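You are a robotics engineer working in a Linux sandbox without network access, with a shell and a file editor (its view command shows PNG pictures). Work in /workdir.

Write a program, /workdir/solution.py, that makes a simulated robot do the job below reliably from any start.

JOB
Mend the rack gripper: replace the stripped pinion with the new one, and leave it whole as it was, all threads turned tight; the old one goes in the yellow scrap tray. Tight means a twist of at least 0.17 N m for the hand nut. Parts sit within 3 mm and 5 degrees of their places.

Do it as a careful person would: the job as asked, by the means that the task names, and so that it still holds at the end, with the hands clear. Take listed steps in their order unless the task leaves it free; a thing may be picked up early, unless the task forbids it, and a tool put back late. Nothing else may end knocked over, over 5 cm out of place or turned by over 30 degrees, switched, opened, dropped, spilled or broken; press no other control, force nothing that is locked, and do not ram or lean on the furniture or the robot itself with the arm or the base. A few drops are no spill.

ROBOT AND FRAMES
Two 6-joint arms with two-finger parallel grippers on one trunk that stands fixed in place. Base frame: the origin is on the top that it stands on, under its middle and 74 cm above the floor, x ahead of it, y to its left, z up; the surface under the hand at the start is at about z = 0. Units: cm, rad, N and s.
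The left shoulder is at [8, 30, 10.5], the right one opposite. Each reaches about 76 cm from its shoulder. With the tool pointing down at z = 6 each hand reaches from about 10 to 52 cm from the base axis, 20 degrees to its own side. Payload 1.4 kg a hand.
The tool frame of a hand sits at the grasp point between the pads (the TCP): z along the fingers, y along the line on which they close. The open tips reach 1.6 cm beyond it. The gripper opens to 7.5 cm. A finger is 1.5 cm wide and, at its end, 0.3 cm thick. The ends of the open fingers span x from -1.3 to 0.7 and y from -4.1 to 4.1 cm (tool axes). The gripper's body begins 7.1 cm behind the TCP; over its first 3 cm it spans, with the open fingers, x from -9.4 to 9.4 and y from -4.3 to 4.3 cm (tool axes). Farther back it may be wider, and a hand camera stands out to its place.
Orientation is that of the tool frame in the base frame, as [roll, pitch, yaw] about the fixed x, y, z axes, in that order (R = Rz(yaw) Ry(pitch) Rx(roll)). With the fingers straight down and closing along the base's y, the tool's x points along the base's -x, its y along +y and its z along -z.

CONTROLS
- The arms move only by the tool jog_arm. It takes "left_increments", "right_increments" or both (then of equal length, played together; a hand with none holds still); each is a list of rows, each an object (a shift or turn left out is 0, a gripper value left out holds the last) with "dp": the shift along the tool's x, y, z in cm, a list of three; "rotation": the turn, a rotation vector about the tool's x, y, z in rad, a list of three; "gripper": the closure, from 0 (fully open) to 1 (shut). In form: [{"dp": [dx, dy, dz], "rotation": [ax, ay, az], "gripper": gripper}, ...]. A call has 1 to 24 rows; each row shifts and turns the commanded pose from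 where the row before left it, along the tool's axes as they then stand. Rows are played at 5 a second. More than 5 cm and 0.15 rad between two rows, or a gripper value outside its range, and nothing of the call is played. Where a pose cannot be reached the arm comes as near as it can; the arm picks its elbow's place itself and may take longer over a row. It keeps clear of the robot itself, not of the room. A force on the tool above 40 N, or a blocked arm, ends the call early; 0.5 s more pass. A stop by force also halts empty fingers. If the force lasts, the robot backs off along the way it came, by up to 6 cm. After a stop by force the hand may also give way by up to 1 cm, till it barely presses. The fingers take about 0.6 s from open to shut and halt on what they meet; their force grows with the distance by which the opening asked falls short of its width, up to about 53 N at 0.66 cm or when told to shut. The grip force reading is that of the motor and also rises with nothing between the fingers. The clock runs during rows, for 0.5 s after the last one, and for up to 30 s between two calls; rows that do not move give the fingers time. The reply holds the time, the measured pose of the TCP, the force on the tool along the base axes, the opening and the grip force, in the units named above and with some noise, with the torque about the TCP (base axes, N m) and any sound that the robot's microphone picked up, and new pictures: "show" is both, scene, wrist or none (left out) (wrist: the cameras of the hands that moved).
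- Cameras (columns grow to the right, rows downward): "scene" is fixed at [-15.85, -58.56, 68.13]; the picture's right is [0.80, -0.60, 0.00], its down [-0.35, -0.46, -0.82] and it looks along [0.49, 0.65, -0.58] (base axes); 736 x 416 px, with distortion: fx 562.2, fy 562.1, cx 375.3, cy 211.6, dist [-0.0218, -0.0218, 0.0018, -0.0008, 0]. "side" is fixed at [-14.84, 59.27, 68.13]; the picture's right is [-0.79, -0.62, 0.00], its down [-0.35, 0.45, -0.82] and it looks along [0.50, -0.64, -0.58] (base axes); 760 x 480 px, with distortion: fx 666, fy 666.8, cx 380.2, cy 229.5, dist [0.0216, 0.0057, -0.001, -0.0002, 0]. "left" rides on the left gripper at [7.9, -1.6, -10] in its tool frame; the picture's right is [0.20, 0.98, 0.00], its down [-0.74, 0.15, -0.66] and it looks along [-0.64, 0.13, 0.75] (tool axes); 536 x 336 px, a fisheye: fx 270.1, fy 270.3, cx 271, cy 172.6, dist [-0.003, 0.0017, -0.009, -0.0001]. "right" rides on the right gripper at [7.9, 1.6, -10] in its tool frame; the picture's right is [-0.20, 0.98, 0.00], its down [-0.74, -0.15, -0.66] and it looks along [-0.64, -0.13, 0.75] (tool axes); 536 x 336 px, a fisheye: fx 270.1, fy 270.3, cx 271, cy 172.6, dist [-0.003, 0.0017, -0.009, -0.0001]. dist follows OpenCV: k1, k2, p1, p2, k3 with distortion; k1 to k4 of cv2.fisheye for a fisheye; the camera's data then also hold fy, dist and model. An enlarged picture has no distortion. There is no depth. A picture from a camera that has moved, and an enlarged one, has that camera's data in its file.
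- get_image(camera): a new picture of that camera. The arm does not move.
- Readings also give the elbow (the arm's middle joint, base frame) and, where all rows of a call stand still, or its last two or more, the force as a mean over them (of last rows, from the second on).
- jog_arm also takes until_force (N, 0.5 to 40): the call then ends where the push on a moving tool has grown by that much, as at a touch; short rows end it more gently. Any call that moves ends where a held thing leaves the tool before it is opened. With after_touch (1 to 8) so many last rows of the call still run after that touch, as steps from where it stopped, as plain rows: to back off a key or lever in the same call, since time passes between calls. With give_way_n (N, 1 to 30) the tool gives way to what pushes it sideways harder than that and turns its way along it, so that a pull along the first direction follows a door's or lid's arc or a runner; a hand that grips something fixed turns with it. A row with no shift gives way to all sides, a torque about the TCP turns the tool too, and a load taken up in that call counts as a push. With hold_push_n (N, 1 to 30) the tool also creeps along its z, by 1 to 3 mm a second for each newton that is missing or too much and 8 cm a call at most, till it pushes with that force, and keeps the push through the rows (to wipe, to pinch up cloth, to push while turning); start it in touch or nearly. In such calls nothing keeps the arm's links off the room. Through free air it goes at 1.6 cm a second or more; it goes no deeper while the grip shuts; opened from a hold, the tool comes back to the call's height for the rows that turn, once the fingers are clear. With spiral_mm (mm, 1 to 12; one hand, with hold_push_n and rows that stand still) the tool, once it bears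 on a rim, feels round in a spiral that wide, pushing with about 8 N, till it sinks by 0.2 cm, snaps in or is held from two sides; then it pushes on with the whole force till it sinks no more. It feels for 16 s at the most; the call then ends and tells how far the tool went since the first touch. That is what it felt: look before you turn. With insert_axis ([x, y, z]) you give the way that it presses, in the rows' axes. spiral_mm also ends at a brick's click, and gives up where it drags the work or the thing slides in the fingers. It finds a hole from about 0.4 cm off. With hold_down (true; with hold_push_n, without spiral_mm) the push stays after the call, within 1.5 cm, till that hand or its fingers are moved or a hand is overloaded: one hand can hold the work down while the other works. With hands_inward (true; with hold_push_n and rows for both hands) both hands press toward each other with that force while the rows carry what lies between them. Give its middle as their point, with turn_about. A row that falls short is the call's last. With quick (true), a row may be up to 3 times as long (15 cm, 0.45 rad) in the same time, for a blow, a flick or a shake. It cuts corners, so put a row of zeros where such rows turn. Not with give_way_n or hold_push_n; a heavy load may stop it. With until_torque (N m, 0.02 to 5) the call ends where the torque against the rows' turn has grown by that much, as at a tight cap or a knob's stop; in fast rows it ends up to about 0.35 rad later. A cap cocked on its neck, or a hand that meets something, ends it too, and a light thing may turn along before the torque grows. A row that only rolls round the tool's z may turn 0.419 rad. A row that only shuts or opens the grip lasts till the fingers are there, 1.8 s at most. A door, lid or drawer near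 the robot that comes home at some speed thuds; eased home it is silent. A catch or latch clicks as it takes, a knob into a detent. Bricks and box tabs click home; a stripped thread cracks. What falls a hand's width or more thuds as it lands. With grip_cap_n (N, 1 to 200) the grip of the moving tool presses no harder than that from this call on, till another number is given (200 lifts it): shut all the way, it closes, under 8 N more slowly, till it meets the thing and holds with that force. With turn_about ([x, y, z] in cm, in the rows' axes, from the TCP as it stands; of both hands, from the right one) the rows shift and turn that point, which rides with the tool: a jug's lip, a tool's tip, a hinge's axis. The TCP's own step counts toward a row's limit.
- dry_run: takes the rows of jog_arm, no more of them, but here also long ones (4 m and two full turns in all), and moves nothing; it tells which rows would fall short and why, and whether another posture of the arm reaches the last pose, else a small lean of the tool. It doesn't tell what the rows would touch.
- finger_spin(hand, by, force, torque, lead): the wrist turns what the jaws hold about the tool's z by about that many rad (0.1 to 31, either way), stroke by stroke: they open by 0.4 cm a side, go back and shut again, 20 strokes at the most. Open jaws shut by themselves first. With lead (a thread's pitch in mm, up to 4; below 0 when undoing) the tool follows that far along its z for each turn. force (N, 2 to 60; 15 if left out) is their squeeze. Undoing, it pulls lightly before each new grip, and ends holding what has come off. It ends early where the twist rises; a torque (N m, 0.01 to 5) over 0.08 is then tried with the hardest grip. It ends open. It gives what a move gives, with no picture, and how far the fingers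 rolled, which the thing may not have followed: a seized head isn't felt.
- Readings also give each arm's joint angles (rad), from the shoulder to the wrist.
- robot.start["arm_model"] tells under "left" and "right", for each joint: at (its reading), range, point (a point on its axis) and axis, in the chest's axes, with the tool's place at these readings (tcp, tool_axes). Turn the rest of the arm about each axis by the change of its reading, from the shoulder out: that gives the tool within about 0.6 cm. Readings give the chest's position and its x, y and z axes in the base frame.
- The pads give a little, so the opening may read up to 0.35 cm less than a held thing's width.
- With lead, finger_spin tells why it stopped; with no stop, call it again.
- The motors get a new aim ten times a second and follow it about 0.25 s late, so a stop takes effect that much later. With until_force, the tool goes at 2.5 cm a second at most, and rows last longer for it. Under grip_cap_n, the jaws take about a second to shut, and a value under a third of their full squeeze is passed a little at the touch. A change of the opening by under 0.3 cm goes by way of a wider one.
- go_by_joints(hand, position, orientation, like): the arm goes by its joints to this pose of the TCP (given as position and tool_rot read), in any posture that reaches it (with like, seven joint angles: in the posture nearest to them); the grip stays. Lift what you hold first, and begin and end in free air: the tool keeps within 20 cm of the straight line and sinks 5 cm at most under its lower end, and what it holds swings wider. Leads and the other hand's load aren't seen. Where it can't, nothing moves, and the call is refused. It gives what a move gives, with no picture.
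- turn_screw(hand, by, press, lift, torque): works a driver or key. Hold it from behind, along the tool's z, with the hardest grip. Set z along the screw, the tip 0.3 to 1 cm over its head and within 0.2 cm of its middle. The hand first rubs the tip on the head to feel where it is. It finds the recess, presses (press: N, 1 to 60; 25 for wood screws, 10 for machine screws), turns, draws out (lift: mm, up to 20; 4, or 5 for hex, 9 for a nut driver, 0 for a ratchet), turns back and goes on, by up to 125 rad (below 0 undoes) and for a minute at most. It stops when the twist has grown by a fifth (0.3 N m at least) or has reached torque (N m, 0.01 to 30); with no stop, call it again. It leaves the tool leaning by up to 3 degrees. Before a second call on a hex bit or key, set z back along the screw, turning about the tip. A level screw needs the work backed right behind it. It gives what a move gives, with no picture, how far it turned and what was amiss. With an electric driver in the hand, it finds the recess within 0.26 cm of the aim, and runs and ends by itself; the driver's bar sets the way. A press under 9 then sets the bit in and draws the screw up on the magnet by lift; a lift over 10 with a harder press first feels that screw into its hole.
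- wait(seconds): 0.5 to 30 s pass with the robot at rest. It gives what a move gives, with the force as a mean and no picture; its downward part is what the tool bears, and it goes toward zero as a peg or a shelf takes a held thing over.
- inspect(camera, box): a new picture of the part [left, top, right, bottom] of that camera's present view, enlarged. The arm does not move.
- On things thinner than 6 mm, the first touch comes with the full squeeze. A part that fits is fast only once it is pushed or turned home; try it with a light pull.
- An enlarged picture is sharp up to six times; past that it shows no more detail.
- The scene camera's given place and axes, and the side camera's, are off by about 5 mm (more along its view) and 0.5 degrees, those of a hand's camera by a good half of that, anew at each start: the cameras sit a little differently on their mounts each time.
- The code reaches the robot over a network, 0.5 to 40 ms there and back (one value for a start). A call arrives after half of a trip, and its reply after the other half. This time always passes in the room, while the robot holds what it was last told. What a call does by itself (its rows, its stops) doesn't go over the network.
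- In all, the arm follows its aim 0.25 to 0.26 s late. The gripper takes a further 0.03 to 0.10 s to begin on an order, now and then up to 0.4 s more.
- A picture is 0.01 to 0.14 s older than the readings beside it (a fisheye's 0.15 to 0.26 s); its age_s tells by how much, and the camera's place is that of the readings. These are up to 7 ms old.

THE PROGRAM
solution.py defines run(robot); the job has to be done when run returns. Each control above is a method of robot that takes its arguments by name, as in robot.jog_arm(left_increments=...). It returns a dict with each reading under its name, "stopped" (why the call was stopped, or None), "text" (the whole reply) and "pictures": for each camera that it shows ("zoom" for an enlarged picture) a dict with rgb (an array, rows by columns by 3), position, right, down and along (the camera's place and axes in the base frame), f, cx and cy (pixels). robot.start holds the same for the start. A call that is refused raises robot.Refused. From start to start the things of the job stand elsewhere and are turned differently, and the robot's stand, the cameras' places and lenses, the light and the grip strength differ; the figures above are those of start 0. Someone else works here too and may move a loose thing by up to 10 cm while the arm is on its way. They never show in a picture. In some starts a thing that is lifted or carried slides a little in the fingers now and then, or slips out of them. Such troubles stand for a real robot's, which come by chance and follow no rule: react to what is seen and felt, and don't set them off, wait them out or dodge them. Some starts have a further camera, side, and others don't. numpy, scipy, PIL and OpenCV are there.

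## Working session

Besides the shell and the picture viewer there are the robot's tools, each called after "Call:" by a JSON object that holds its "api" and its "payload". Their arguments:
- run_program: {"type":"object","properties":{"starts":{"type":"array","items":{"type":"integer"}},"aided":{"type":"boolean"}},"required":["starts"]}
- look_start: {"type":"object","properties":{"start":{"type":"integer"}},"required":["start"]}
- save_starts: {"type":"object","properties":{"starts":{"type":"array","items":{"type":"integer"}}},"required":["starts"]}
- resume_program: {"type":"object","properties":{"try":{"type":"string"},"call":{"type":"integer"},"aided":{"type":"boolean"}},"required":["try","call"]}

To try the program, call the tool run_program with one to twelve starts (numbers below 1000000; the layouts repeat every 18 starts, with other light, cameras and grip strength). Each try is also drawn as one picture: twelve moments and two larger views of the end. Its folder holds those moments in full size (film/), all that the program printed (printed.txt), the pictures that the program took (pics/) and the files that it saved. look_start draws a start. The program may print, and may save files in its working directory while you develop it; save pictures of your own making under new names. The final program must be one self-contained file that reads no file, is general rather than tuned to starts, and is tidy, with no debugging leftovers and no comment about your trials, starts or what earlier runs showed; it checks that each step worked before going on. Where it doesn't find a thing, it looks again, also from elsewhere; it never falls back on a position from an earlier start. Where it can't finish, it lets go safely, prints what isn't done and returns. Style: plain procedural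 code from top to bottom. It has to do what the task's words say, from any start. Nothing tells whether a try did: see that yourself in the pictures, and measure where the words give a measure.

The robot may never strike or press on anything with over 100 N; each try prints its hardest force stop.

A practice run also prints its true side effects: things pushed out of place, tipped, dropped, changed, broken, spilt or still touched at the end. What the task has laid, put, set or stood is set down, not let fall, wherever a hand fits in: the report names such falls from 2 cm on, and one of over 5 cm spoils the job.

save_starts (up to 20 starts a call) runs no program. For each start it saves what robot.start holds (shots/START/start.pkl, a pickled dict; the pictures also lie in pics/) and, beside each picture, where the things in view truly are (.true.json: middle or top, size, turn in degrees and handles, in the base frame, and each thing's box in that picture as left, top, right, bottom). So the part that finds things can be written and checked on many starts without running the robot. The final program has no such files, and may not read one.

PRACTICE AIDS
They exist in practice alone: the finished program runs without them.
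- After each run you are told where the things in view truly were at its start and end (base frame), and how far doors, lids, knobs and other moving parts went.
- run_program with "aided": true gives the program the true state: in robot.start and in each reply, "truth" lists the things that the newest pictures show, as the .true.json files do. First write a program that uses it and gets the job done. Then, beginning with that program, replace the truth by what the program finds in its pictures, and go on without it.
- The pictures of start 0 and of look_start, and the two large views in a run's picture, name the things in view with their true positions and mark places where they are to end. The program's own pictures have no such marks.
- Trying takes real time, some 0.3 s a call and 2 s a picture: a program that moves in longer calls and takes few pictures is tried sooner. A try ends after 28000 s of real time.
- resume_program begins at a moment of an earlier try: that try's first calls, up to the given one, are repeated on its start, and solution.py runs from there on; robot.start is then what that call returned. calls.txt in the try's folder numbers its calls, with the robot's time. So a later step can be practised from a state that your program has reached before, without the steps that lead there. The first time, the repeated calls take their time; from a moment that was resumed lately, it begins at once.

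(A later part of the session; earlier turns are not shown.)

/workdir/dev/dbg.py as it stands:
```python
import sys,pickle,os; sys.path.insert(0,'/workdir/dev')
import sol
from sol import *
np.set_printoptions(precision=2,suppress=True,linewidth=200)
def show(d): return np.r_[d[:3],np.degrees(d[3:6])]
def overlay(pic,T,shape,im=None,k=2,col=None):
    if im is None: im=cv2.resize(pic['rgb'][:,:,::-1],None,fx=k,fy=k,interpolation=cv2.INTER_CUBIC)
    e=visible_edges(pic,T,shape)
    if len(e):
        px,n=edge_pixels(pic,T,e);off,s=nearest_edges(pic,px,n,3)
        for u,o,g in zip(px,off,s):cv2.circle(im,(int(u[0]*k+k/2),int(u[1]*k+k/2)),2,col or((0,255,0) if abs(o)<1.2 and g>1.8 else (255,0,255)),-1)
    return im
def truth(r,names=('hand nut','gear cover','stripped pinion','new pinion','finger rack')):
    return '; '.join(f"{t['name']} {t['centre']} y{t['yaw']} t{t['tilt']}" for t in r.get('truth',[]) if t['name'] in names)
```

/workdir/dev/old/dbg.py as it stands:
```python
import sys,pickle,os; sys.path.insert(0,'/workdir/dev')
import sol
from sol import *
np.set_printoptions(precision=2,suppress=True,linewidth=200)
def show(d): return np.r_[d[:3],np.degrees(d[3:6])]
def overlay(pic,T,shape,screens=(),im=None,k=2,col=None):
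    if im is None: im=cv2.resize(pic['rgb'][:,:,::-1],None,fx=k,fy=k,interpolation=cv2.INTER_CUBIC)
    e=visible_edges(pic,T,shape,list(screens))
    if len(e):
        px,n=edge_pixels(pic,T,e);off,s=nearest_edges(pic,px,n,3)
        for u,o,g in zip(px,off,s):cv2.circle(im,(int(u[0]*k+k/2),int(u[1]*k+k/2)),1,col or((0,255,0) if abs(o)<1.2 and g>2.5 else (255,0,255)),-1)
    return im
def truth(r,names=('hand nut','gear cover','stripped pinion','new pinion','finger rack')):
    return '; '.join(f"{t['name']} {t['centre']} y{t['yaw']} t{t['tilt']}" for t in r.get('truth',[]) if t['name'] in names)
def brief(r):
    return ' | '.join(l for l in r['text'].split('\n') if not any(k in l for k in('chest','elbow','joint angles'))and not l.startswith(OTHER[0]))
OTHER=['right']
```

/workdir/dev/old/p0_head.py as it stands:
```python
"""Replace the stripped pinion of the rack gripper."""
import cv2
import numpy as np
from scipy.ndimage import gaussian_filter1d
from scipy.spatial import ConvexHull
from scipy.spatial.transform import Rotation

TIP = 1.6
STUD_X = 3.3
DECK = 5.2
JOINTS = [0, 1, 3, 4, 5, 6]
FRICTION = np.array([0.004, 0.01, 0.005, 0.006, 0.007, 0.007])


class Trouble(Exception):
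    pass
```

```bash
cd /workdir/runs; f(){ awk -v a=$2 -v b=$3 '$1>=a && $1<=b' 018_start$1/log.txt | grep -v "tray spot [0-2]" | cut -c1-190; echo; }; f 7 96 107; f 5 205 250; f 10 112 131;  f 11 112 122; f 2 117 132
```

```text
 96   211     glide left [19.6 -0.4  3.9] y-179.1 t0.5 err [-0.12  0.12 -0.2   0.12  0.23 -0.26] F[0.4, -0.2, -1.3] Mz-0.03 o3.56 g0.0
 97   211   sight left far nut True q0.89 [19.45 -0.48  0.3 ] y105.1 t0.0 true [19.5, 5.8, 0.7] y84 t0; [19.4, -0.6, 0.7] y-131 t0
 97   211 ===== take_off far nut real 502
 99   211   tray spot 4.6 [ 31.6  -25.96   0.4 ] y-0.0 t0.0
 99   211 spot cover [11.6 10.8  0. ] y0.8 t0.0
102   219     arrive left [29.17  5.31  9.15] y0.8 t0.0 err [ 0.05  0.1   0.01 -0.18 -0.08  0.03]
103   219   bearings q0.81 [-0.04 -0.02  0.04  0.01 -0.16  0.03] err [ 0.05  0.1   0.01 -0.18 -0.07  0.03]
104   221     glide left [29.17  5.31  6.9 ] y0.8 t0.0 err [-0.01  0.   -0.04  0.06  0.   -0.  ] F[0.6, -0.4, 0.9] Mz0.0 o6.28 g0.0
106   225 STOPPED stopped in row 8 (left hand): the held thing left the tool; the commanded pose is now the measured one
106   225 !!!!! Trouble('the cover slipped out of the fingers') | nuts [19.5, 5.8, 0.7] y84 t0; [19.4, -0.6, 0.7] y-131 t0 | cover [29.0, 5.0, 5.6] y-90 t0 | old [29.0, 5.0, 5.3] y-89 t0 | n
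106   225 ===== trouble real 525

205   390     glide right [24.58 -5.03  7.09] y24.3 t0.2 err [-0.06 -0.08  0.1   0.3   0.11 -0.14] F[-1.5, -0.7, -0.8] Mz0.03 o1.43 g33.6
207   392     glide right [24.58 -5.03  8.9 ] y24.3 t0.2 err [-0.15 -0.16 -0.1  -0.23  0.19 -0.02] F[0.1, 1.3, -1.0] Mz0.03 o2.83 g0.2
207   392 ===== fit_pinion new pinion real 732
209   398     arrive right [  6.63 -11.51   3.95] y0.1 t0.0 err [ 0.06 -0.1   0.06 -0.27 -0.16  0.22]
210   398   sight right cover True q0.69 [  6.69 -11.48  -0.1 ] y0.2 t0.0 true [6.1, -11.4, 0.4] y-90 t0
211   401     arrive right [  6.69 -11.48   3.9 ] y0.2 t0.0 err [-0.07  0.09 -0.08  0.02  0.14 -0.46]
212   401   sight right cover True q0.70 [  6.71 -11.49  -0.07] y0.0 t0.0 true [6.1, -11.4, 0.4] y-90 t0
213   403     arrive right [  6.71 -11.49   3.93] y0.0 t0.0 err [-0.01 -0.19  0.05 -0.09  0.12  0.15]
214   403   sight right cover True q0.67 [  6.74 -11.5   -0.08] y0.1 t0.0 true [6.1, -11.4, 0.4] y-90 t0
215   406     arrive right [  6.74 -11.5    3.92] y0.1 t0.0 err [ 0.04  0.12 -0.05  0.13 -0.05 -0.02]
216   406   sight right cover True q0.70 [  6.71 -11.47  -0.06] y0.0 t0.0 true [6.1, -11.4, 0.4] y-90 t0
217   408     glide right [  6.71 -11.47   1.69] y0.0 t0.0 err [ 0.    0.03  0.03  0.13 -0.15 -0.18] F[0.1, -0.6, 0.9] Mz0.02 o6.24 g0.1
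219   410     glide right [  6.71 -11.47   2.49] y0.0 t0.0 err [-0.03 -0.16 -0.13 -0.38  0.02 -0.06] F[0.2, 0.6, -1.9] Mz0.0 o5.49 g50.9
221   416     arrive right [24.55 -5.06  9.45] y-0.5 t0.2 err [ 0.04 -0.05  0.08 -0.01 -0.07  0.24]
222   416   bearings q0.85 [-0.03  0.02  0.02  0.03  0.   -0.15] err [ 0.04 -0.05  0.08 -0.01 -0.07  0.24]
223   416   hold True q0.83 [ 0.07  0.   -0.05 -0.9  -0.2  -0.05] [24.48 -5.09  7.85] y-0.3 t1.0 true [24.0, -5.1, 8.2] y-90 t1
224   418     arrive right [24.62 -5.04  9.4 ] y-0.5 t0.8 err [ 0.    0.07 -0.1  -0.1   0.04 -0.07]
225   418   bearings q0.84 [ 0.03 -0.02 -0.03  0.14  0.08  0.04] err [ 0.    0.07 -0.1  -0.1   0.04 -0.07]
226   418   hold True q0.85 [-0.   -0.    0.    0.11 -0.02  0.08] [24.56 -5.01  7.57] y-0.5 t0.1 true [24.1, -5.0, 7.9] y-90 t1
227   421     glide right [24.62 -5.03  8.35] y-0.4 t0.7 err [-0.05  0.01  0.07 -0.08  0.1   0.  ] F[-0.4, -0.3, 0.5] Mz0.0 o5.49 g50.0
228   422     glide right [24.62 -5.03  7.65] y-0.4 t0.7 err [-0.01  0.09  0.09  0.04  0.1   0.  ] F[-0.6, -0.3, 0.7] Mz0.0 o5.49 g50.6
229   424     glide right [24.62 -5.03  6.55] y-0.4 t0.7 err [ 0.01  0.07  0.37  0.04  0.1  -0.11] F[0.0, 0.7, 5.0] Mz-0.03 o5.49 g50.7
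229   424   press_home True [24.1, -5.0, 5.3] y38 t0; [22.3, -36.2, 1.6] y-91 t0 [24.1, -5.0, 5.6] y-90 t0 [24.7, -3.2, 7.0] y-90 t0; [23.3, -6.8, 7.0] y90 t0
230   425     glide right [24.62 -5.03  6.88] y-0.4 t0.7 err [-0.03  0.04  0.09 -0.07  0.1  -0.11] F[-0.2, -0.2, 0.1] Mz0.01 o5.49 g50.4
231   426 RACKS [24.7, -3.1, 7.0] y-90 t0; [23.3, -6.8, 7.0] y90 t0
232   427     glide right [24.62 -5.03  8.35] y-0.4 t0.7 err [-0.09 -0.08 -0.11 -0.47  0.39  0.01] F[-0.7, 0.2, -0.7] Mz-0.03 o6.3 g0.1
232   427 ===== fit_cover cover real 783
234   433     arrive right [14.78  1.22  3.86] y76.8 t0.0 err [-0.12  0.09  0.25  0.37  0.18 -0.21]
235   433   sight right far nut False q0.28 [14.78  1.22  0.26] y-0.3 t0.0 true [14.3, -5.2, 0.7] y105 t0; [14.4, 1.3, 0.7] y135 t0
239   441     travel right [ 25.01 -31.48  15.  ] y-0.0 t0.0 err [-0.29 -0.07 -0.   -0.77  0.02  0.4 ]
240   446     travel left [13.61  5.05 15.5 ] y-73.1 t0.0 err [ 0.1  -0.12 -0.15  0.08  0.19  0.25]
242   446   sight left far nut False q0.32 [14.4  0.4  0. ] y-0.0 t0.0 true [14.3, -5.2, 0.7] y105 t0; [14.4, 1.3, 0.7] y135 t0
245   446   sight scene far nut True q0.88 [13.94  0.66  0.03] y1.3 t0.0 true [14.3, -5.2, 0.7] y105 t0; [14.4, 1.3, 0.7] y135 t0
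246   452     travel left [25.01 31.52 15.  ] y-0.0 t0.0 err [-0.04  0.03  0.16  0.19 -0.26 -0.6 ]
249   461     arrive right [13.94  0.66  3.6 ] y78.5 t0.0 err [ 0.37  0.2   0.29  0.61 -0.08 -0.24]
250   461   sight right far nut False q0.45 [13.94  0.66  0.  ] y1.3 t0.0 true [14.3, -5.2, 0.7] y105 t0; [14.4, 1.3, 0.7] y135 t0

112   228   bearings q0.61 [-0.02  0.01 -0.04  0.11 -0.06  0.01] err [ 0.04  0.03 -0.1   0.08  0.07  0.18]
113   230     glide left [28.1   3.81  6.9 ] y2.9 t0.0 err [ 0.06  0.06  0.13 -0.09 -0.41 -0.  ] F[0.1, -1.0, 0.2] Mz0.03 o6.27 g0.1
115   234     glide left [28.1   3.81  9.65] y2.9 t0.0 err [-0.    0.1  -0.03  0.21  0.37  0.04] F[-0.2, -0.5, -1.3] Mz0.04 o5.49 g52.7
116   238     travel left [13.26 12.41  2.87] y2.9 t0.4 err [ 0.17  0.05  0.06 -0.08 -0.35 -0.17]
117   239     glide left [13.26 12.41  1.62] y2.9 t0.4 err [-0.03  0.08  0.49  0.4   0.04  0.15] F[0.1, 2.0, 8.2] Mz0.01 o5.49 g53.1
118   240     glide left [13.26 12.41  2.06] y2.9 t0.4 err [ 0.    0.1   0.09  0.51 -0.09  0.15] F[1.1, 0.0, -0.5] Mz0.01 o5.49 g53.8
120   243     glide left [13.26 12.41  3.51] y2.9 t0.4 err [-0.06  0.1  -0.13  0.4  -0.02  0.15] F[0.0, 0.8, -1.4] Mz-0.04 o6.29 g0.0
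121   243   sight left cover True q0.75 [13.17 12.56  0.26] y2.9 t0.0 true [14.2, 14.0, 0.4] y-89 t0
121   243 ===== take_off cover real 550
123   243   tray spot 5.9 [ 22.  -21.    0.4] y-0.0 t0.0
125   249     arrive left [28.1   3.81  8.8 ] y2.9 t0.0 err [-0.04 -0.12  0.03 -0.01  0.21  0.08]
126   249   bearings q0.67 [ 0.01  0.06  0.08 -0.28 -0.2  -0.07] err [-0.04 -0.12  0.03 -0.02  0.21  0.08]
127   251     glide left [28.1   3.81  7.  ] y2.9 t0.0 err [-0.01 -0.02  0.05 -0.31 -0.1  -0.05] F[0.4, -0.7, 0.5] Mz0.02 o2.79 g0.0
129   255     glide left [28.1   3.81 10.8 ] y2.9 t0.0 err [-0.11  0.21 -0.32  0.43  0.35  0.1 ] F[-0.7, 0.2, -1.5] Mz-0.02 o1.47 g36.8
130   260     travel left [ 21.31 -18.76  10.25] y51.4 t0.4 err [ 0.05  0.14 -0.14  0.32  0.2   0.08]
131   260   tray spot 4.5 [ 21.1  -21.73   0.4 ] y-0.0 t0.0
131   260 !!!!! Trouble('the left hand cannot bring the stripped pinion to its place') | nuts [19.2, 5.7, 0.7] y62 t0; [19.0, -0.8, 0.7] y177 t0 | cover [14.2, 14.0, 0.4] y-89 t0 | old [22.2
131   260 ===== trouble real 580

113   238     glide left [14.84 -2.05  3.32] y-53.5 t0.2 err [-0.12  0.19 -0.15  0.49  0.14 -0.11] F[-0.4, 0.0, 0.0] Mz-0.01 o6.3 g0.1
114   238   sight left cover True q0.75 [14.71 -1.86  0.16] y-53.5 t0.0 true [14.7, -1.2, 0.4] y-141 t0
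114   238 ===== take_off cover real 533
116   238   tray spot 5.5 [ 31.02 -16.62   0.4 ] y-0.0 t0.0
118   246     travel left [25.   31.49 15.  ] y-0.0 t0.0 err [-0.3  -0.07 -0.1   0.04  0.27 -0.28]
120   253     travel right [22.55 -2.62 15.5 ] y58.9 t15.0 err [-0.07 -0.08 -0.24 -0.38  0.34 -0.24]
121   253 !!!!! Trouble("the right hand's camera does not make out the housing") | nuts [19.2, 6.8, 0.7] y-32 t0; [17.2, 13.1, 0.7] y101 t0 | cover [14.7, -1.2, 0.4] y-141 t0 | old [29.0, 10
121   253 ===== trouble real 554

117   247 calibrated right q0.83 [28.68  5.38  0.  ] y0.8 t0.0 [29.0, 5.0, 3.6] y-90 t0 [-10.2   27.42 -18.75  43.67   8.37 -70.2 ]
119   254     arrive right [28.68  5.38  8.8 ] y0.8 t0.0 err [0.09 0.25 0.05 0.16 0.09 0.39]
120   254   bearings q0.84 [-0.08  0.44  0.16 -0.38  0.05  0.47] err [0.08 0.23 0.04 0.16 0.1  0.39]
121   256     arrive right [28.68  5.38  8.8 ] y0.8 t0.0 err [-0.04 -0.05 -0.08  0.26 -0.2  -0.33]
122   256   bearings q0.87 [-0.01 -0.06 -0.03 -0.09 -0.03 -0.02] err [-0.04 -0.05 -0.08  0.26 -0.2  -0.33]
123   258     glide right [28.68  5.38  7.  ] y0.8 t0.0 err [ 0.08 -0.03  0.45  0.12 -0.31  0.17] F[0.9, 0.8, -0.6] Mz-0.03 o2.85 g0.1
123   258 !!!!! Trouble('the fingers met something on their way down to the stripped pinion') | nuts [18.4, 5.6, 0.7] y64 t0; [18.5, -0.6, 0.7] y-30 t0 | cover [10.4, 10.5, 0.4] y-89 t0 | ol
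123   258 ===== trouble real 572
125   261     glide right [28.68  5.38 13.  ] y0.8 t0.0 err [ 0.25 -0.13 -0.24 -0.3   0.15  0.03] F[2.0, 3.3, 2.6] Mz-0.04 o3.63 g0.0
127   261   tray spot 5.8 [ 17.28 -18.24   0.4 ] y-0.0 t0.0
127   261   tray spot 3.4 [ 18.53 -22.27   0.4 ] y-0.0 t0.0
129   265     arrive right [28.68  5.38  8.8 ] y0.8 t0.0 err [-0.07 -0.08 -0.07 -0.09  0.21  0.04]
130   265   bearings q0.91 [-0.01  0.02  0.03  0.14 -0.06  0.05] err [-0.07 -0.08 -0.07 -0.09  0.21  0.04]
131   267     arrive right [28.68  5.38  8.8 ] y0.8 t0.0 err [-0.06  0.2   0.5   0.43 -0.4   0.22]
132   267   bearings q0.88 [0.   0.01 0.05 0.01 0.05 0.04] err [-0.06  0.2   0.5   0.43 -0.4   0.22]
```

```bash
cd /workdir; ls; ls dev; wc -l dev/p*.py; cat dev/build.sh; cat solution.py; cat dev/log.py; cat dev/ed.py
```

```text
dev
mont.py
pics
runs
shots
solution.py
start0
summ.py
v
__pycache__
base.py
build.sh
core.py
dbg.py
drive_full.py
ed.py
exp.py
fake.py
fitdims.py
log.py
multifit.py
old
p0_head.py
p1_geometry.py
p2_shapes.py
p3_vision.py
p4_arms.py
p5_ways.py
p6_looking.py
p7_finding.py
p8_handling.py
p9_job.py
pk.py
poses13.pkl
rect.py
sol.py
t1.py
t2.py
t3.py
t4.py
t5.py
t_clear.py
t_spot.py
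   30 dev/p0_head.py
  120 dev/p1_geometry.py
   83 dev/p2_shapes.py
  197 dev/p3_vision.py
  160 dev/p4_arms.py
  158 dev/p5_ways.py
  159 dev/p6_looking.py
   86 dev/p7_finding.py
  263 dev/p8_handling.py
  127 dev/p9_job.py
    6 dev/pk.py
 1389 total
#!/bin/bash
cd /workdir/dev; cat p[0-9]_*.py > sol.py; python3 -c "import sol"
import sys; sys.path.insert(0,'/workdir/dev')
from log import *
def run(robot):
    try:sol.run(Spy(robot))
    except Exception:traceback.print_exc(file=sys.stdout)
"""Development logging wrapped round sol's functions."""
from dbg import *
import time,traceback
LOG=open('log.txt','w');T0=time.time();STATE={'n':0,'calls':0,'clock':0,'truth':[]}
def say(*a):
    print('%3d %5.0f'%(STATE['calls'],STATE['clock']),*a,file=LOG,flush=True)
class Spy:
    def __init__(s,robot,first=0):s.robot=robot;s.start=robot.start;s.Refused=robot.Refused;STATE['calls']=first
    def __getattr__(s,name):
        def f(**k):
            r=getattr(s.robot,name)(**k);STATE['calls']+=1
            STATE['clock']=r.get('clock',STATE['clock']);STATE['reply']=r if 'left_force' in r else STATE.get('reply')
            if r.get('truth'):
                STATE['truth']=r['truth'];now=tr('finger rack')
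                if now.count(';') and now!=STATE.get('racks'):say('RACKS',now);STATE['racks']=now
            if r.get('stopped'):say('STOPPED',r['stopped'])
            for l in r['text'].split('\n'):
                if 'sound' in l or 'hear' in l or 'short' in l:say('TEXT',l)
            return r
        return f
def tr(name=None):
    return '; '.join(f"{t['centre']} y{t['yaw']:.0f} t{t['tilt']}" for t in STATE['truth'] if name in t['name'] and 'centre' in t)
def P(T):return '-' if T is None else f'{T[:3,3]} y{np.degrees(heading(T)):.1f} t{np.degrees(min(lean(T),np.pi-lean(T))):.1f}'
def key(part):return {'blue':'hand nut','tinted':'gear cover','brown':'stripped','white':'new pinion'}[part['colour']]
def wrapf(name,after=None,before=None):
    f=getattr(sol,name)
    def g(*a,**k):
        b=before(*a,**k) if before else None
        r=f(*a,**k)
        if after:after(r,b,*a,**k)
        return r
    setattr(sol,name,g)
def fs(r,b,picture,guesses,shape,*a,**k):
    STATE['q']=r[1];n=STATE['calls']
    cv2.imwrite('f%03d.jpg'%n,overlay(picture,r[0],shape,k=1),[1,88]);STATE['pic']=picture
    pickle.dump((dict(picture,tones=None),guesses,r),open('f%03d.pkl'%n,'wb'))
def force(arm):
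    r=STATE['reply'];h=arm['hand'];return f"F{r[h+'_force']} Mz{r[h+'_moment'][2]} o{r[h+'_opening']} g{r[h+'_grasp_force']}"
def err(arm):return show(difference(true_pose(arm),meant_pose(arm)))
wrapf('find_shape',fs)
wrapf('take_bearings',lambda r,b,robot,room,arm,*a:say('  bearings q%.2f'%STATE['q'],show(difference(true_pose(arm),b)),'err',err(arm)),lambda robot,room,arm,*a:true_pose(arm))
wrapf('calibrate_camera',lambda r,b,robot,room,arm:say('mount q%.2f'%STATE['q'],show(difference(arm['mount'],b))),lambda robot,room,arm:arm['mount'])
wrapf('calibrate_arm',lambda r,b,robot,room,arm,f:say('calibrated',arm['hand'],'q%.2f'%STATE['q'],P(room['housing']),tr('housing'),arm['offsets']*1000))
wrapf('find_housing',lambda r,b,robot,room:say('housing q%.2f'%STATE['q'],P(room['housing'])))
wrapf('find_tray',lambda r,b,robot,room:say('tray',P(room['tray']),tr('tray')))
wrapf('sight_part',lambda r,b,robot,room,c,part,span:say('  sight',c,part['name'],r,'q%.2f'%STATE['q'],P(part['pose']),'true',tr(key(part))))
wrapf('check_hold',lambda r,b,robot,room,arm:say('  hold',r,'q%.2f'%STATE['q'],show(difference(arm['hold'],b)),P(true_pose(arm)@arm['hold']),'true',tr(key(arm['held']))),lambda robot,room,arm:arm['hold'])
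wrapf('measure_racks',lambda r,b,room,p:say('racks',np.array(room['racks']),tr('finger rack')))
wrapf('free_spot',lambda r,b,room,part,arms:say('spot',part['name'],P(r)))
wrapf('glide',lambda r,b,robot,arm,T,*a:say('    glide',arm['hand'],P(T),'err',err(arm),force(arm)))
wrapf('travel',lambda r,b,robot,room,arm,T:say('    travel',arm['hand'],P(T),'err',err(arm)))
wrapf('arrive',lambda r,b,robot,room,arm,T:say('    arrive',arm['hand'],P(T),'err',err(arm)))
wrapf('stroke',lambda r,b,robot,arm,*a,**k:say('    stroke err',err(arm),force(arm),tr('hand nut')))
wrapf('press_home',lambda r,b,*a:say('  press_home',r,tr('pinion'),tr('cover'),tr('rack')))
wrapf('tighten',lambda r,b,*a:say('  tighten',r))
wrapf('spot_tray',lambda r,b,p:say('  tray spot %.1f'%r[0],P(r[1])))
_attempt=sol.attempt
def attempt(robot,room,step,part):
    def logged(*a):
        try:step(*a)
        except Exception as e:
            say('!!!!!',repr(e),'| nuts',tr('hand nut'),'| cover',tr('gear cover'),'| old',tr('stripped'),'| new',tr('new pinion'),'| tray',tr('scrap tray'),'| H',tr('housing'));keep(room,'trouble');raise
    r=_attempt(robot,room,logged,part);keep(room,step.__name__+' '+part['name']);return r
sol.attempt=attempt
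def keep(room,name):
    pickle.dump(room,open('room%d.pkl'%STATE['calls'],'wb'));say('=====',name,'real %.0f'%(time.time()-T0))
def restore(robot,run,call):
    room=pickle.load(open(f'/workdir/runs/{run}/room{call}.pkl','rb'))
    for arm in room['arms'].values():note_reply(arm,robot.start) if 'left_position' in robot.start else None
    return Spy(robot,call),room
def sub(p,*pairs):
    s=open('/workdir/dev/'+p).read()
    for a,b in pairs:
        assert s.count(a)==1,(p,a,s.count(a))
        s=s.replace(a,b)
    open('/workdir/dev/'+p,'w').write(s)
```

```bash
cd /workdir; cat dev/p0_head.py dev/p1_geometry.py dev/p2_shapes.py
```

```text
"""Replace the stripped pinion of the rack gripper.

Lengths are in cm. A pose is a 4 x 4 matrix in the base frame. The housing's origin is on the table under its pin,
with x along the studs; a loose part's origin is the middle of its foot.
"""
import cv2
import numpy as np
from scipy.ndimage import gaussian_filter1d, maximum_filter1d
from scipy.optimize import least_squares
from scipy.spatial import ConvexHull
from scipy.spatial.transform import Rotation

TIP = 1.6
JOINTS = [0, 1, 3, 4, 5, 6]
FRICTION = np.array([0.004, 0.01, 0.005, 0.006, 0.007, 0.007])

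FLOOR, DECK, PIN_TOP, STUD_TOP, RACK_TOP = 4.1, 5.15, 5.6, 7.2, 9.9
STUD_X, FINGER_Y = 3.3, 5.67
TEETH, TOOTH_PITCH, PITCH_RADIUS = 14, 0.2 * np.pi, 1.4
THREAD_LEAD, THREAD_LENGTH = 0.1 / (2 * np.pi), 0.6

YAWS = np.arange(TEETH) * 2 * np.pi / TEETH
CELL = 0.4
GRID = np.stack(np.meshgrid(np.arange(-14, 58, CELL), np.arange(-58, 58, CELL), indexing="ij"), -1)


class Trouble(Exception):
    """A step did not work; it may be tried again."""


# ---------------------------------------------------------------- geometry

def frame(position=(0, 0, 0), rotation=None):
    T = np.eye(4)
    T[:3, 3] = position
    if rotation is not None:
        T[:3, :3] = rotation
    return T


def turn(vector):
    return Rotation.from_rotvec(vector).as_matrix()


def turn_vector(R):
    return Rotation.from_matrix(R).as_rotvec()


def upright(position, yaw=0.0):
    return frame(position, turn([0, 0, yaw]))


def downward(position, yaw):
    """A tool pose with the fingers straight down; at yaw 0 the hand's camera is on the -x side."""
    return frame(position, turn([0, 0, yaw]) @ np.diag([-1.0, 1, -1]))


def raised(T, height):
    return frame([0, 0, height]) @ T


def inverse(T):
    return frame(-T[:3, :3].T @ T[:3, 3], T[:3, :3].T)


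def carry(T, points):
    return np.asarray(points, float) @ T[:3, :3].T + T[:3, 3]


def difference(A, B):
    """The shift and turn that take B to A, along the axes that both are given in."""
    return np.r_[A[:3, 3] - B[:3, 3], turn_vector(A[:3, :3] @ B[:3, :3].T)]


def displaced(T, change):
    return frame(T[:3, 3] + change[:3], turn(change[3:]) @ T[:3, :3])


def nearest_rotation(M):
    u, _, vt = np.linalg.svd(M)
    return u @ vt


def heading(T):
    return np.arctan2(-T[0, 1], T[1, 1])


def lean(T):
    return np.arccos(np.clip(T[2, 2], -1, 1))


def wrap(angle, period=2 * np.pi):
    return (angle + period / 2) % period - period / 2


def length(v):
    return np.linalg.norm(v, axis=-1)


def segment(a, b, spacing=0.3):
    """Samples of a straight edge; each row holds a point and the edge's direction."""
    a, b = np.array(a, float), np.array(b, float)
    count = max(1, round(length(b - a) / spacing))
    share = (np.arange(count) + 0.5) / count
    return np.c_[a + share[:, None] * (b - a), np.tile((b - a) / length(b - a), (count, 1))]


def rectangle(x, y, z, spacing=0.3):
    corners = [(-x, -y, z), (x, -y, z), (x, y, z), (-x, y, z)]
    return np.vstack([segment(corners[i - 1], corners[i], spacing) for i in range(4)])


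def circle(x, y, z, radius, count=24):
    a = np.arange(count) * 2 * np.pi / count
    return np.c_[x + radius * np.cos(a), y + radius * np.sin(a), np.full(count, z), -np.sin(a), np.cos(a), 0 * a]


def block(xs, ys, zs):
    return np.array([(x, y, z) for x in xs for y in ys for z in zs], float)


def drum(x, y, zs, radius):
    return np.vstack([circle(x, y, z, radius, 16)[:, :3] for z in zs])


def placed(T, shape):
    """A shape is a pair: samples of its edges, and the corner points of convex solids that fill it."""
    edges, solids = shape
    return np.c_[carry(T, edges[:, :3]), edges[:, 3:] @ T[:3, :3].T], [carry(T, s) for s in solids]


def joined(shapes):
    return np.vstack([edges for edges, _ in shapes]), [s for _, solids in shapes for s in solids]


def hidden(points, eye, solids):
    rays = eye - points
    rays /= length(rays)[:, None]
    blocked = np.zeros(len(points), bool)
    for solid in solids:
        faces = ConvexHull(solid).equations
        slope = rays @ faces[:, :3].T
        slope[np.abs(slope) < 1e-9] = 1e-9
        cross = -(points @ faces[:, :3].T + faces[:, 3] + 0.03) / slope
        enter = np.where(slope < 0, cross, -np.inf).max(1)
        leave = np.where(slope > 0, cross, np.inf).min(1)
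        blocked |= (enter < leave) & (leave > 0)
    return blocked


# ---------------------------------------------------------------- shapes of the things

def body_shape():
    edges = [rectangle(4.4, 7.6, DECK), rectangle(4.4, 7.6, 3.6, 0.5), rectangle(2.32, 7.23, DECK),
             rectangle(5.52, 8.58, 0.56, 0.5), circle(-STUD_X, 0, STUD_TOP, 0.2, 8), circle(STUD_X, 0, STUD_TOP, 0.2, 8)]
    solids = [block((-4.4, 4.4), (-7.6, 7.6), (3.6, FLOOR))]
    for side in (-1, 1):
        solids += [block((side * 2.32, side * 4.4), (-7.6, 7.6), (3.6, DECK)),
                   block((-4.4, 4.4), (side * 7.23, side * 7.6), (3.6, DECK))]
    return np.vstack(edges), solids


def rack_shape():
    """The rack on the +x side, with its finger at +y and a gap between two teeth at y = 0."""
    edges = [segment((x, y, 5.6), (x, y, 9.6), 0.4) for x in (-0.865, 0.865) for y in (5.17, 6.38)]
    edges += [segment((x, 5.4, 9.86), (x, 6.2, 9.86)) for x in (-0.865, 0.865)]
    edges += [segment((-0.6, 6.38, 9.86), (0.6, 6.38, 9.86)), segment((1.75, -2.8, 5.14), (2.25, -2.8, 5.14), 0.15)]
    for y in (np.arange(-4, 6) + 0.5) * TOOTH_PITCH:
        edges += [segment((1.25, y + side * 0.066, 5.14), (1.69, y + side * 0.223, 5.14), 0.22) for side in (-1, 1)]
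    solids = [block((-0.865, 0.865), (5.17, 6.38), (FLOOR, 9.86)), block((-0.75, 0.75), (4.95, 5.3), (7.4, 9.7))]
    return np.vstack(edges), solids


def nut_shape():
    edges = [circle(0, 0, 1.3, 1.172, 48), circle(0, 0, 1.3, 0.336, 20), circle(0, 0, 0.44, 1.2, 48)]
    return np.vstack(edges), [drum(0, 0, (0.44, 1.3), 1.19), drum(0, 0, (0, 0.44), 0.7)]


def cover_shape():
    """The cover is clear, so it hides nothing."""
    edges = [rectangle(4.39, 2.795, z) for z in (0.02, 0.78)]
    edges += [circle(x, 0, z, radius, count) for z in (0.02, 0.78)
              for x, radius, count in ((-STUD_X, 0.37, 12), (0, 0.88, 24), (STUD_X, 0.37, 12))]
    return np.vstack(edges), []


def pinion_shape():
    flank = [(1.2, 0.146), (1.4, 0.134), (1.58, 0.061)]
    tooth = [segment((a[0], side * a[1], 1), (b[0], side * b[1], 1), 0.1)
             for a, b in zip(flank, flank[1:]) for side in (-1, 1)] + [segment((1.6, -0.03, 1), (1.6, 0.03, 1))]
    hub = [circle(0, 0, 2.4, 0.7, 30), circle(0, 0, 2.4, 0.333, 20), circle(0, 0, 2.3, 0.8, 30)]
    solids = [drum(0, 0, (0, 1), 1.12), np.r_[drum(0, 0, (0, 2.3), 0.8), drum(0, 0, [2.4], 0.7)]]
    return joined([(np.vstack(hub), solids)]
                  + [placed(upright([0, 0, 0], k * 2 * np.pi / TEETH), (np.vstack(tooth), [])) for k in range(TEETH)])


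def finger_shape(opening):
    edges, solids = [], []
    for side in (-1, 1):
        at = np.array([0, side * opening / 2, 0])
        mirror = np.array([1, side, 1])
        for a, b in (((0.66, 0.243, 1.2), (0.666, 0.545, -0.5)), ((0.698, 0.655, -1.3), (0.707, 1.779, -4)),
                     ((-1.6, -0.047, 0), (-3.82, 0.069, -2.5)), ((0.49, 0.08, TIP), (0.49, 0.2, TIP))):
            edges.append(segment(at + mirror * a, at + mirror * b, 0.06 if a[2] == TIP else 0.15))
        tip = np.r_[block((0.72, -0.7), (-0.03, 0.28), [1.68]), block((0.75, -2.7), (-0.03, 0.72), [-1.2])]
        root = np.r_[tip[4:], block((0.8, -8), (-0.03, 3.2), [-7])]
        solids += [at + mirror * tip, at + mirror * root]
    return np.vstack(edges), solids


def hand_points(opening):
    """Points on the underside of the fingers, the gripper's body and its camera (tool axes)."""
    points = [block(np.linspace(0.7, back, 4), (-opening / 2 - thick, opening / 2 + thick, -opening / 2, opening / 2), [z])
              for z, back, thick in ((TIP, -0.6, 0.25), (0, -1.7, 0.5), (-1.3, -2.8, 0.7), (-2.6, -3.9, 1.2),
                                     (-4, -5.2, 1.8), (-5.5, -6.6, 2.2))]
    points += [block(np.linspace(-9.4, 1.5, 6), np.linspace(-5, 5, 5), [-7]), block((4, 6, 8, 9.6), (-3, 0, 3), [-8.5])]
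    return np.vstack(points)


def new_part(name, colour):
    """A loose part. The fingers open to its gape and grip it across its width, with their tips at grip above its foot."""
    part = {"name": name, "colour": colour, "pose": None, "seated": False, "lost": False}
    if colour == "blue":
        part.update(shape=nut_shape(), outline=drum(0, 0, (0, 1.3), 1.25), width=2.25, gape=3.55, grip=0.25, period=None)
    elif colour == "tinted":
        part.update(shape=cover_shape(), outline=np.r_[rectangle(4.4, 2.8, 0, 0.8), rectangle(4.4, 2.8, 0.8, 0.8)][:, :3],
                    width=5.5, gape=6.25, grip=0.15, period=np.pi)
    else:
        part.update(shape=pinion_shape(), outline=np.r_[drum(0, 0, (0, 1), 1.6), drum(0, 0, [2.4], 0.8)],
                    width=1.5, gape=2.8, grip=1.3, period=2 * np.pi / TEETH)
    return dict(part, height=part["outline"][:, 2].max(), radius=length(part["outline"][:, :2]).max())
```

```bash
cd /workdir; cat dev/p3_vision.py
```

```text
# ---------------------------------------------------------------- fitting shapes to pictures

def camera_pose(picture):
    return frame(picture["position"], nearest_rotation(np.c_[picture["right"], picture["down"], picture["along"]]))


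def project(picture, points):
    points = carry(inverse(picture["pose"]), points)
    xy = points[:, :2] / np.maximum(points[:, 2:], 1e-3)
    if picture.get("model") == "fisheye":
        r = np.maximum(length(xy), 1e-9)
        angle = np.arctan(r)
        xy = xy * (angle * np.polyval([*picture["dist"][::-1], 1], np.minimum(angle, 1.2) ** 2) / r)[:, None]
    elif "dist" in picture:
        r2 = np.minimum((xy ** 2).sum(1), 1.5)
        xy = xy * np.polyval([*picture["dist"][1::-1], 1], r2)[:, None]
    return xy * [picture["f"], picture.get("fy", picture["f"])] + [picture["cx"], picture["cy"]]


def within(picture, pixels, margin=4):
    size = np.array(picture["rgb"].shape[1::-1])
    return ((pixels >= margin) & (pixels <= size - 1 - margin)).all(-1)


def edge_pixels(picture, T, edges):
    points = carry(T, edges[:, :3])
    pixels = project(picture, points)
    along = project(picture, points + 0.01 * edges[:, 3:] @ T[:3, :3].T) - pixels
    return pixels, np.c_[along[:, 1], -along[:, 0]] / np.maximum(length(along), 1e-9)[:, None]


def visible_edges(picture, T, shape):
    """The edge samples that are in the picture and not behind the shape itself or one of the picture's screens."""
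    edges, solids = shape
    points = carry(T, edges[:, :3])
    seen = ~hidden(points, picture["pose"][:3, 3], [carry(T, solid) for solid in solids] + picture["screens"])
    return edges[seen & within(picture, project(picture, points))]


def nearest_edges(picture, pixels, normals, reach):
    """How far along its normal each pixel is from a colour edge, and how strong that edge is."""
    steps = np.arange(-reach - 2, reach + 2.01, 0.5)
    profile = 0
    for aside in (-1.2, 0, 1.2):
        spots = (pixels + aside * normals[:, ::-1] * [-1, 1])[:, None] + steps[:, None] * normals[:, None]
        profile = profile + cv2.remap(picture["tones"], spots.astype(np.float32), None, cv2.INTER_LINEAR,
                                      borderMode=cv2.BORDER_REPLICATE) / 3
    slope = 2 * length(gaussian_filter1d(profile, 1.5, axis=1, order=1))
    peak = np.zeros(slope.shape, bool)
    peak[:, 4:-4] = (slope[:, 4:-4] >= slope[:, 3:-5]) & (slope[:, 4:-4] > slope[:, 5:-3])
    merit = peak * np.sqrt(slope) * np.exp(-(steps / reach) ** 2)
    best = np.clip(merit.argmax(1), 1, len(steps) - 2)
    before, top, after = (slope[np.arange(len(best)), best + k] for k in (-1, 0, 1))
    offset = steps[best] + np.clip(0.25 * (before - after) / np.minimum(before - 2 * top + after, -1e-9), -0.5, 0.5)
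    return offset, top * peak.any(1)


def edge_field(picture):
    """At each pixel, twice the direction across the edge there, as a vector whose length tells how clear it is."""
    smooth = cv2.GaussianBlur(picture["tones"], (0, 0), 1.5)
    slope = cv2.Sobel(smooth, -1, 1, 0) / 8 + 1j * cv2.Sobel(smooth, -1, 0, 1) / 8
    field = (slope ** 2).sum(2) / ((np.abs(slope) ** 2).sum(2) + 3)
    return cv2.GaussianBlur(np.dstack([field.real, field.imag]).astype(np.float32), (0, 0), 1.5)


def best_guesses(picture, guesses, shape, span):
    """The guessed poses, each moved level by up to span cm to where it best lies on the picture's edges; best first."""
    eye, middle = picture["pose"], shape[0][:, :3].mean(0)
    scale = picture["f"] / max(carry(inverse(eye) @ guesses[0], middle)[2], 5)
    reach = int(min(span * scale, 200))
    field = np.pad(edge_field(picture), ((reach, reach), (reach, reach), (0, 0)))
    found = []
    for T in guesses:
        pixels, normals = edge_pixels(picture, T, visible_edges(picture, T, shape))
        score = np.zeros((2 * reach + 1, 2 * reach + 1), np.float32)
        for (u, v), normal in zip(np.round(pixels).astype(int), (normals @ [1, 1j]) ** 2):
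            score += field[v:v + 2 * reach + 1, u:u + 2 * reach + 1] @ np.float32([normal.real, normal.imag])
        v, u = np.unravel_index(score.argmax(), score.shape)
        ray = carry(T, middle) - eye[:3, 3]
        moved = ray + eye[:3, :2] @ [u - reach, v - reach] / scale
        found.append((score.max() / (len(pixels) + 30), frame(moved * ray[2] / moved[2] - ray) @ T))
    return [T for _, T in sorted(found, key=lambda pair: -pair[0])]


def fit_shape(picture, T, shape, freedom, reaches=(8, 6, 4, 3, 2.5)):
    """Pull a shape's pose onto the picture's edges; freedom tells how far it may be off along and about its axes.

    Returns the pose and the share of its visible edges that the picture bears out.
    """
    guess, firmness = T, 0.5 / np.square(freedom)
    for reach in reaches:
        edges = visible_edges(picture, T, shape)
        if len(edges) < 20:
            return T, 0.0
        pixels, normals = edge_pixels(picture, T, edges)
        offset, strength = nearest_edges(picture, pixels, normals, reach)
        found = pixels + offset[:, None] * normals

        def misses(pose):
            return ((project(picture, carry(pose, edges[:, :3])) - found) * normals).sum(1)

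        for _ in range(3):
            miss = misses(T)
            J = np.array([misses(T @ displaced(np.eye(4), step)) - miss for step in 1e-4 * np.eye(6)]).T / 1e-4
            weight = np.clip((strength - 1) / 6, 0, 1) / (1 + (4 * miss / reach) ** 2)
            strayed = difference(inverse(guess) @ T, np.eye(4))
            step = np.linalg.solve(J.T @ (J * weight[:, None]) + np.diag(firmness),
                                   -J.T @ (weight * miss) - firmness * strayed)
            T = T @ displaced(np.eye(4), step)
    return T, float(np.mean((np.abs(misses(T)) < 0.4 * reaches[-1]) & (strength > 1.8)))


def find_shape(picture, guesses, shape, span, freedom, tries=2):
    """The best fit that starts from one of the guessed poses."""
    fits = [fit_shape(picture, T, shape, freedom, (14, 11, 8, 6, 4, 3, 2.5))
            for T in best_guesses(picture, guesses, shape, span)[:tries]]
    return max(fits, key=lambda fit: fit[1])


# ---------------------------------------------------------------- colours, seen from above

def table_colour(picture):
    rgb = picture["rgb"] + 4.0
    return np.median(rgb[(rgb[..., 1] > 1.1 * rgb[..., 0]) & (rgb[..., 1] > 0.95 * rgb[..., 2]) & (rgb[..., 1] > 45)], 0)


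def colour_mask(picture, colour):
    """Colours are judged against the table's green, which takes out the camera's cast."""
    logs = np.log((cv2.GaussianBlur(picture["rgb"].astype(np.float32), (0, 0), 0.8) + 4) / picture["green"])
    red, light, blue = logs[..., 0] - logs[..., 1], logs[..., 1], logs[..., 2] - logs[..., 1]
    pale, warm = red + blue, red - blue
    return {"table": (pale < 0.11) & (pale > -0.3) & (np.abs(warm) < 0.3) & (light > -1.1),
            "white": (pale > 0.14) & (pale < 0.55) & (np.abs(warm) < 0.35) & (light > -0.2),
            "tinted": (pale > 0.06) & (pale < 0.22) & (warm < -0.02) & (light > -0.55) & (light < 0.3),
            "blue": (blue > 0.45) & (warm < -0.6),
            "brown": (red > 0.2) & (red < 0.75) & (warm > 0.33) & (blue > -0.65) & (light < -0.1),
            "yellow": (blue < -0.65) & (red < 0.8),
            "red": red > 0.8}[colour]


def plan_view(picture, colour, height):
    """For each cell of the grid, whether the picture shows this colour at that height over it."""
    pixels = project(picture, np.c_[GRID.reshape(-1, 2), np.full(GRID[..., 0].size, height)]).reshape(GRID.shape)
    mask = colour_mask(picture, colour).astype(np.float32)
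    return cv2.remap(mask, pixels.astype(np.float32), None, cv2.INTER_LINEAR)


def footprint(cells, T, half):
    """Which of the cells lie in a rectangle about the pose T."""
    return (np.abs((cells - T[:2, 3]) @ upright([0, 0, 0], heading(T))[:2, :2]) <= half).all(-1)


def colour_pattern(colour):
    """What a thing looks like from above, as patches.

    Each has a colour, a height, a middle, an outer and an inner half size, and the colour's share in it when the
    thing is not there and when it is.
    """
    if colour == "red":
        return ([("red", 8.3, (0, y), (0.8, 0.6), 0, -0.1, 1) for y in (-5.8, 5.8)]
                + [("blue", 7, (x, 0), (0.8, 0.8), 0, -0.1, 1) for x in (-STUD_X, STUD_X)]
                + [("table", 4.5, (0, 0), (4.2, 7.4), 0, 0.5, 0), ("table", 2, (0, 0), (10, 13), (7, 10), -0.2, 1)])
    height, half = (0.5, (4.4, 2.8)) if colour == "tinted" else (1, (0.9, 0.9))
    gap = 1.3 if half[0] < 1 else 0.6
    ring = ((0, 0), np.add(half, gap + 1.2), np.add(half, gap))
    return [(colour, height, (0, 0), half, 0, 0, 1), ("table", height, (0, 0), half, 0, 0.5 + (colour == "tinted"), 0),
            (colour, height, *ring, 0.3 + 0.4 * (gap < 1), 0), ("table", height, *ring, -0.3, 1)]


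def spot(picture, colour, level=0.0):
    """Places where a thing of this colour may stand at that level, as pairs of a score (up to 1) and a pose."""
    patches = [(plan_view(picture, shade, level + height), *rest) for shade, height, *rest in colour_pattern(colour)]
    yaws = np.arange(-9, 9) * np.pi / 18 if colour in ("red", "tinted") else [0]
    scores = np.ones((len(yaws), *GRID.shape[:2]), np.float32)
    for score, yaw in zip(scores, yaws):
        for seen, middle, outer, inner, absent, present in patches:
            reach = np.ceil((length(middle) + length(outer)) / CELL)
            cells = CELL * np.mgrid[-reach:reach + 1, -reach:reach + 1].transpose(1, 2, 0)
            T = upright([0, 0, 0], yaw) @ frame([*middle, 0])
            kernel = footprint(cells, T, outer) & ~footprint(cells, T, np.subtract(inner, 1e-6))
            share = cv2.filter2D(seen, -1, (kernel / kernel.sum()).astype(np.float32))
            score *= np.maximum((share - absent) / (present - absent), 0)
    best, places = scores.max(0), []
    for _ in range(4):
        cell = np.unravel_index(best.argmax(), best.shape)
        places.append((float(best[cell]), upright([*GRID[cell], level], yaws[scores[:, cell[0], cell[1]].argmax()])))
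        best[length(GRID - GRID[cell]) < 1 + length(patches[0][2])] = -1
    return places


def spot_tray(picture):
    """The radius and the pose of the largest yellow disc that the picture shows."""
    yellow = cv2.morphologyEx((plan_view(picture, "yellow", 1.6) > 0.5).astype(np.uint8), cv2.MORPH_CLOSE, np.ones((3, 3)))
    radii = CELL * cv2.distanceTransform(yellow, cv2.DIST_L2, 5)
    return radii.max(), upright([*GRID[radii >= radii.max() - 0.3].mean(0), 0.4])
```

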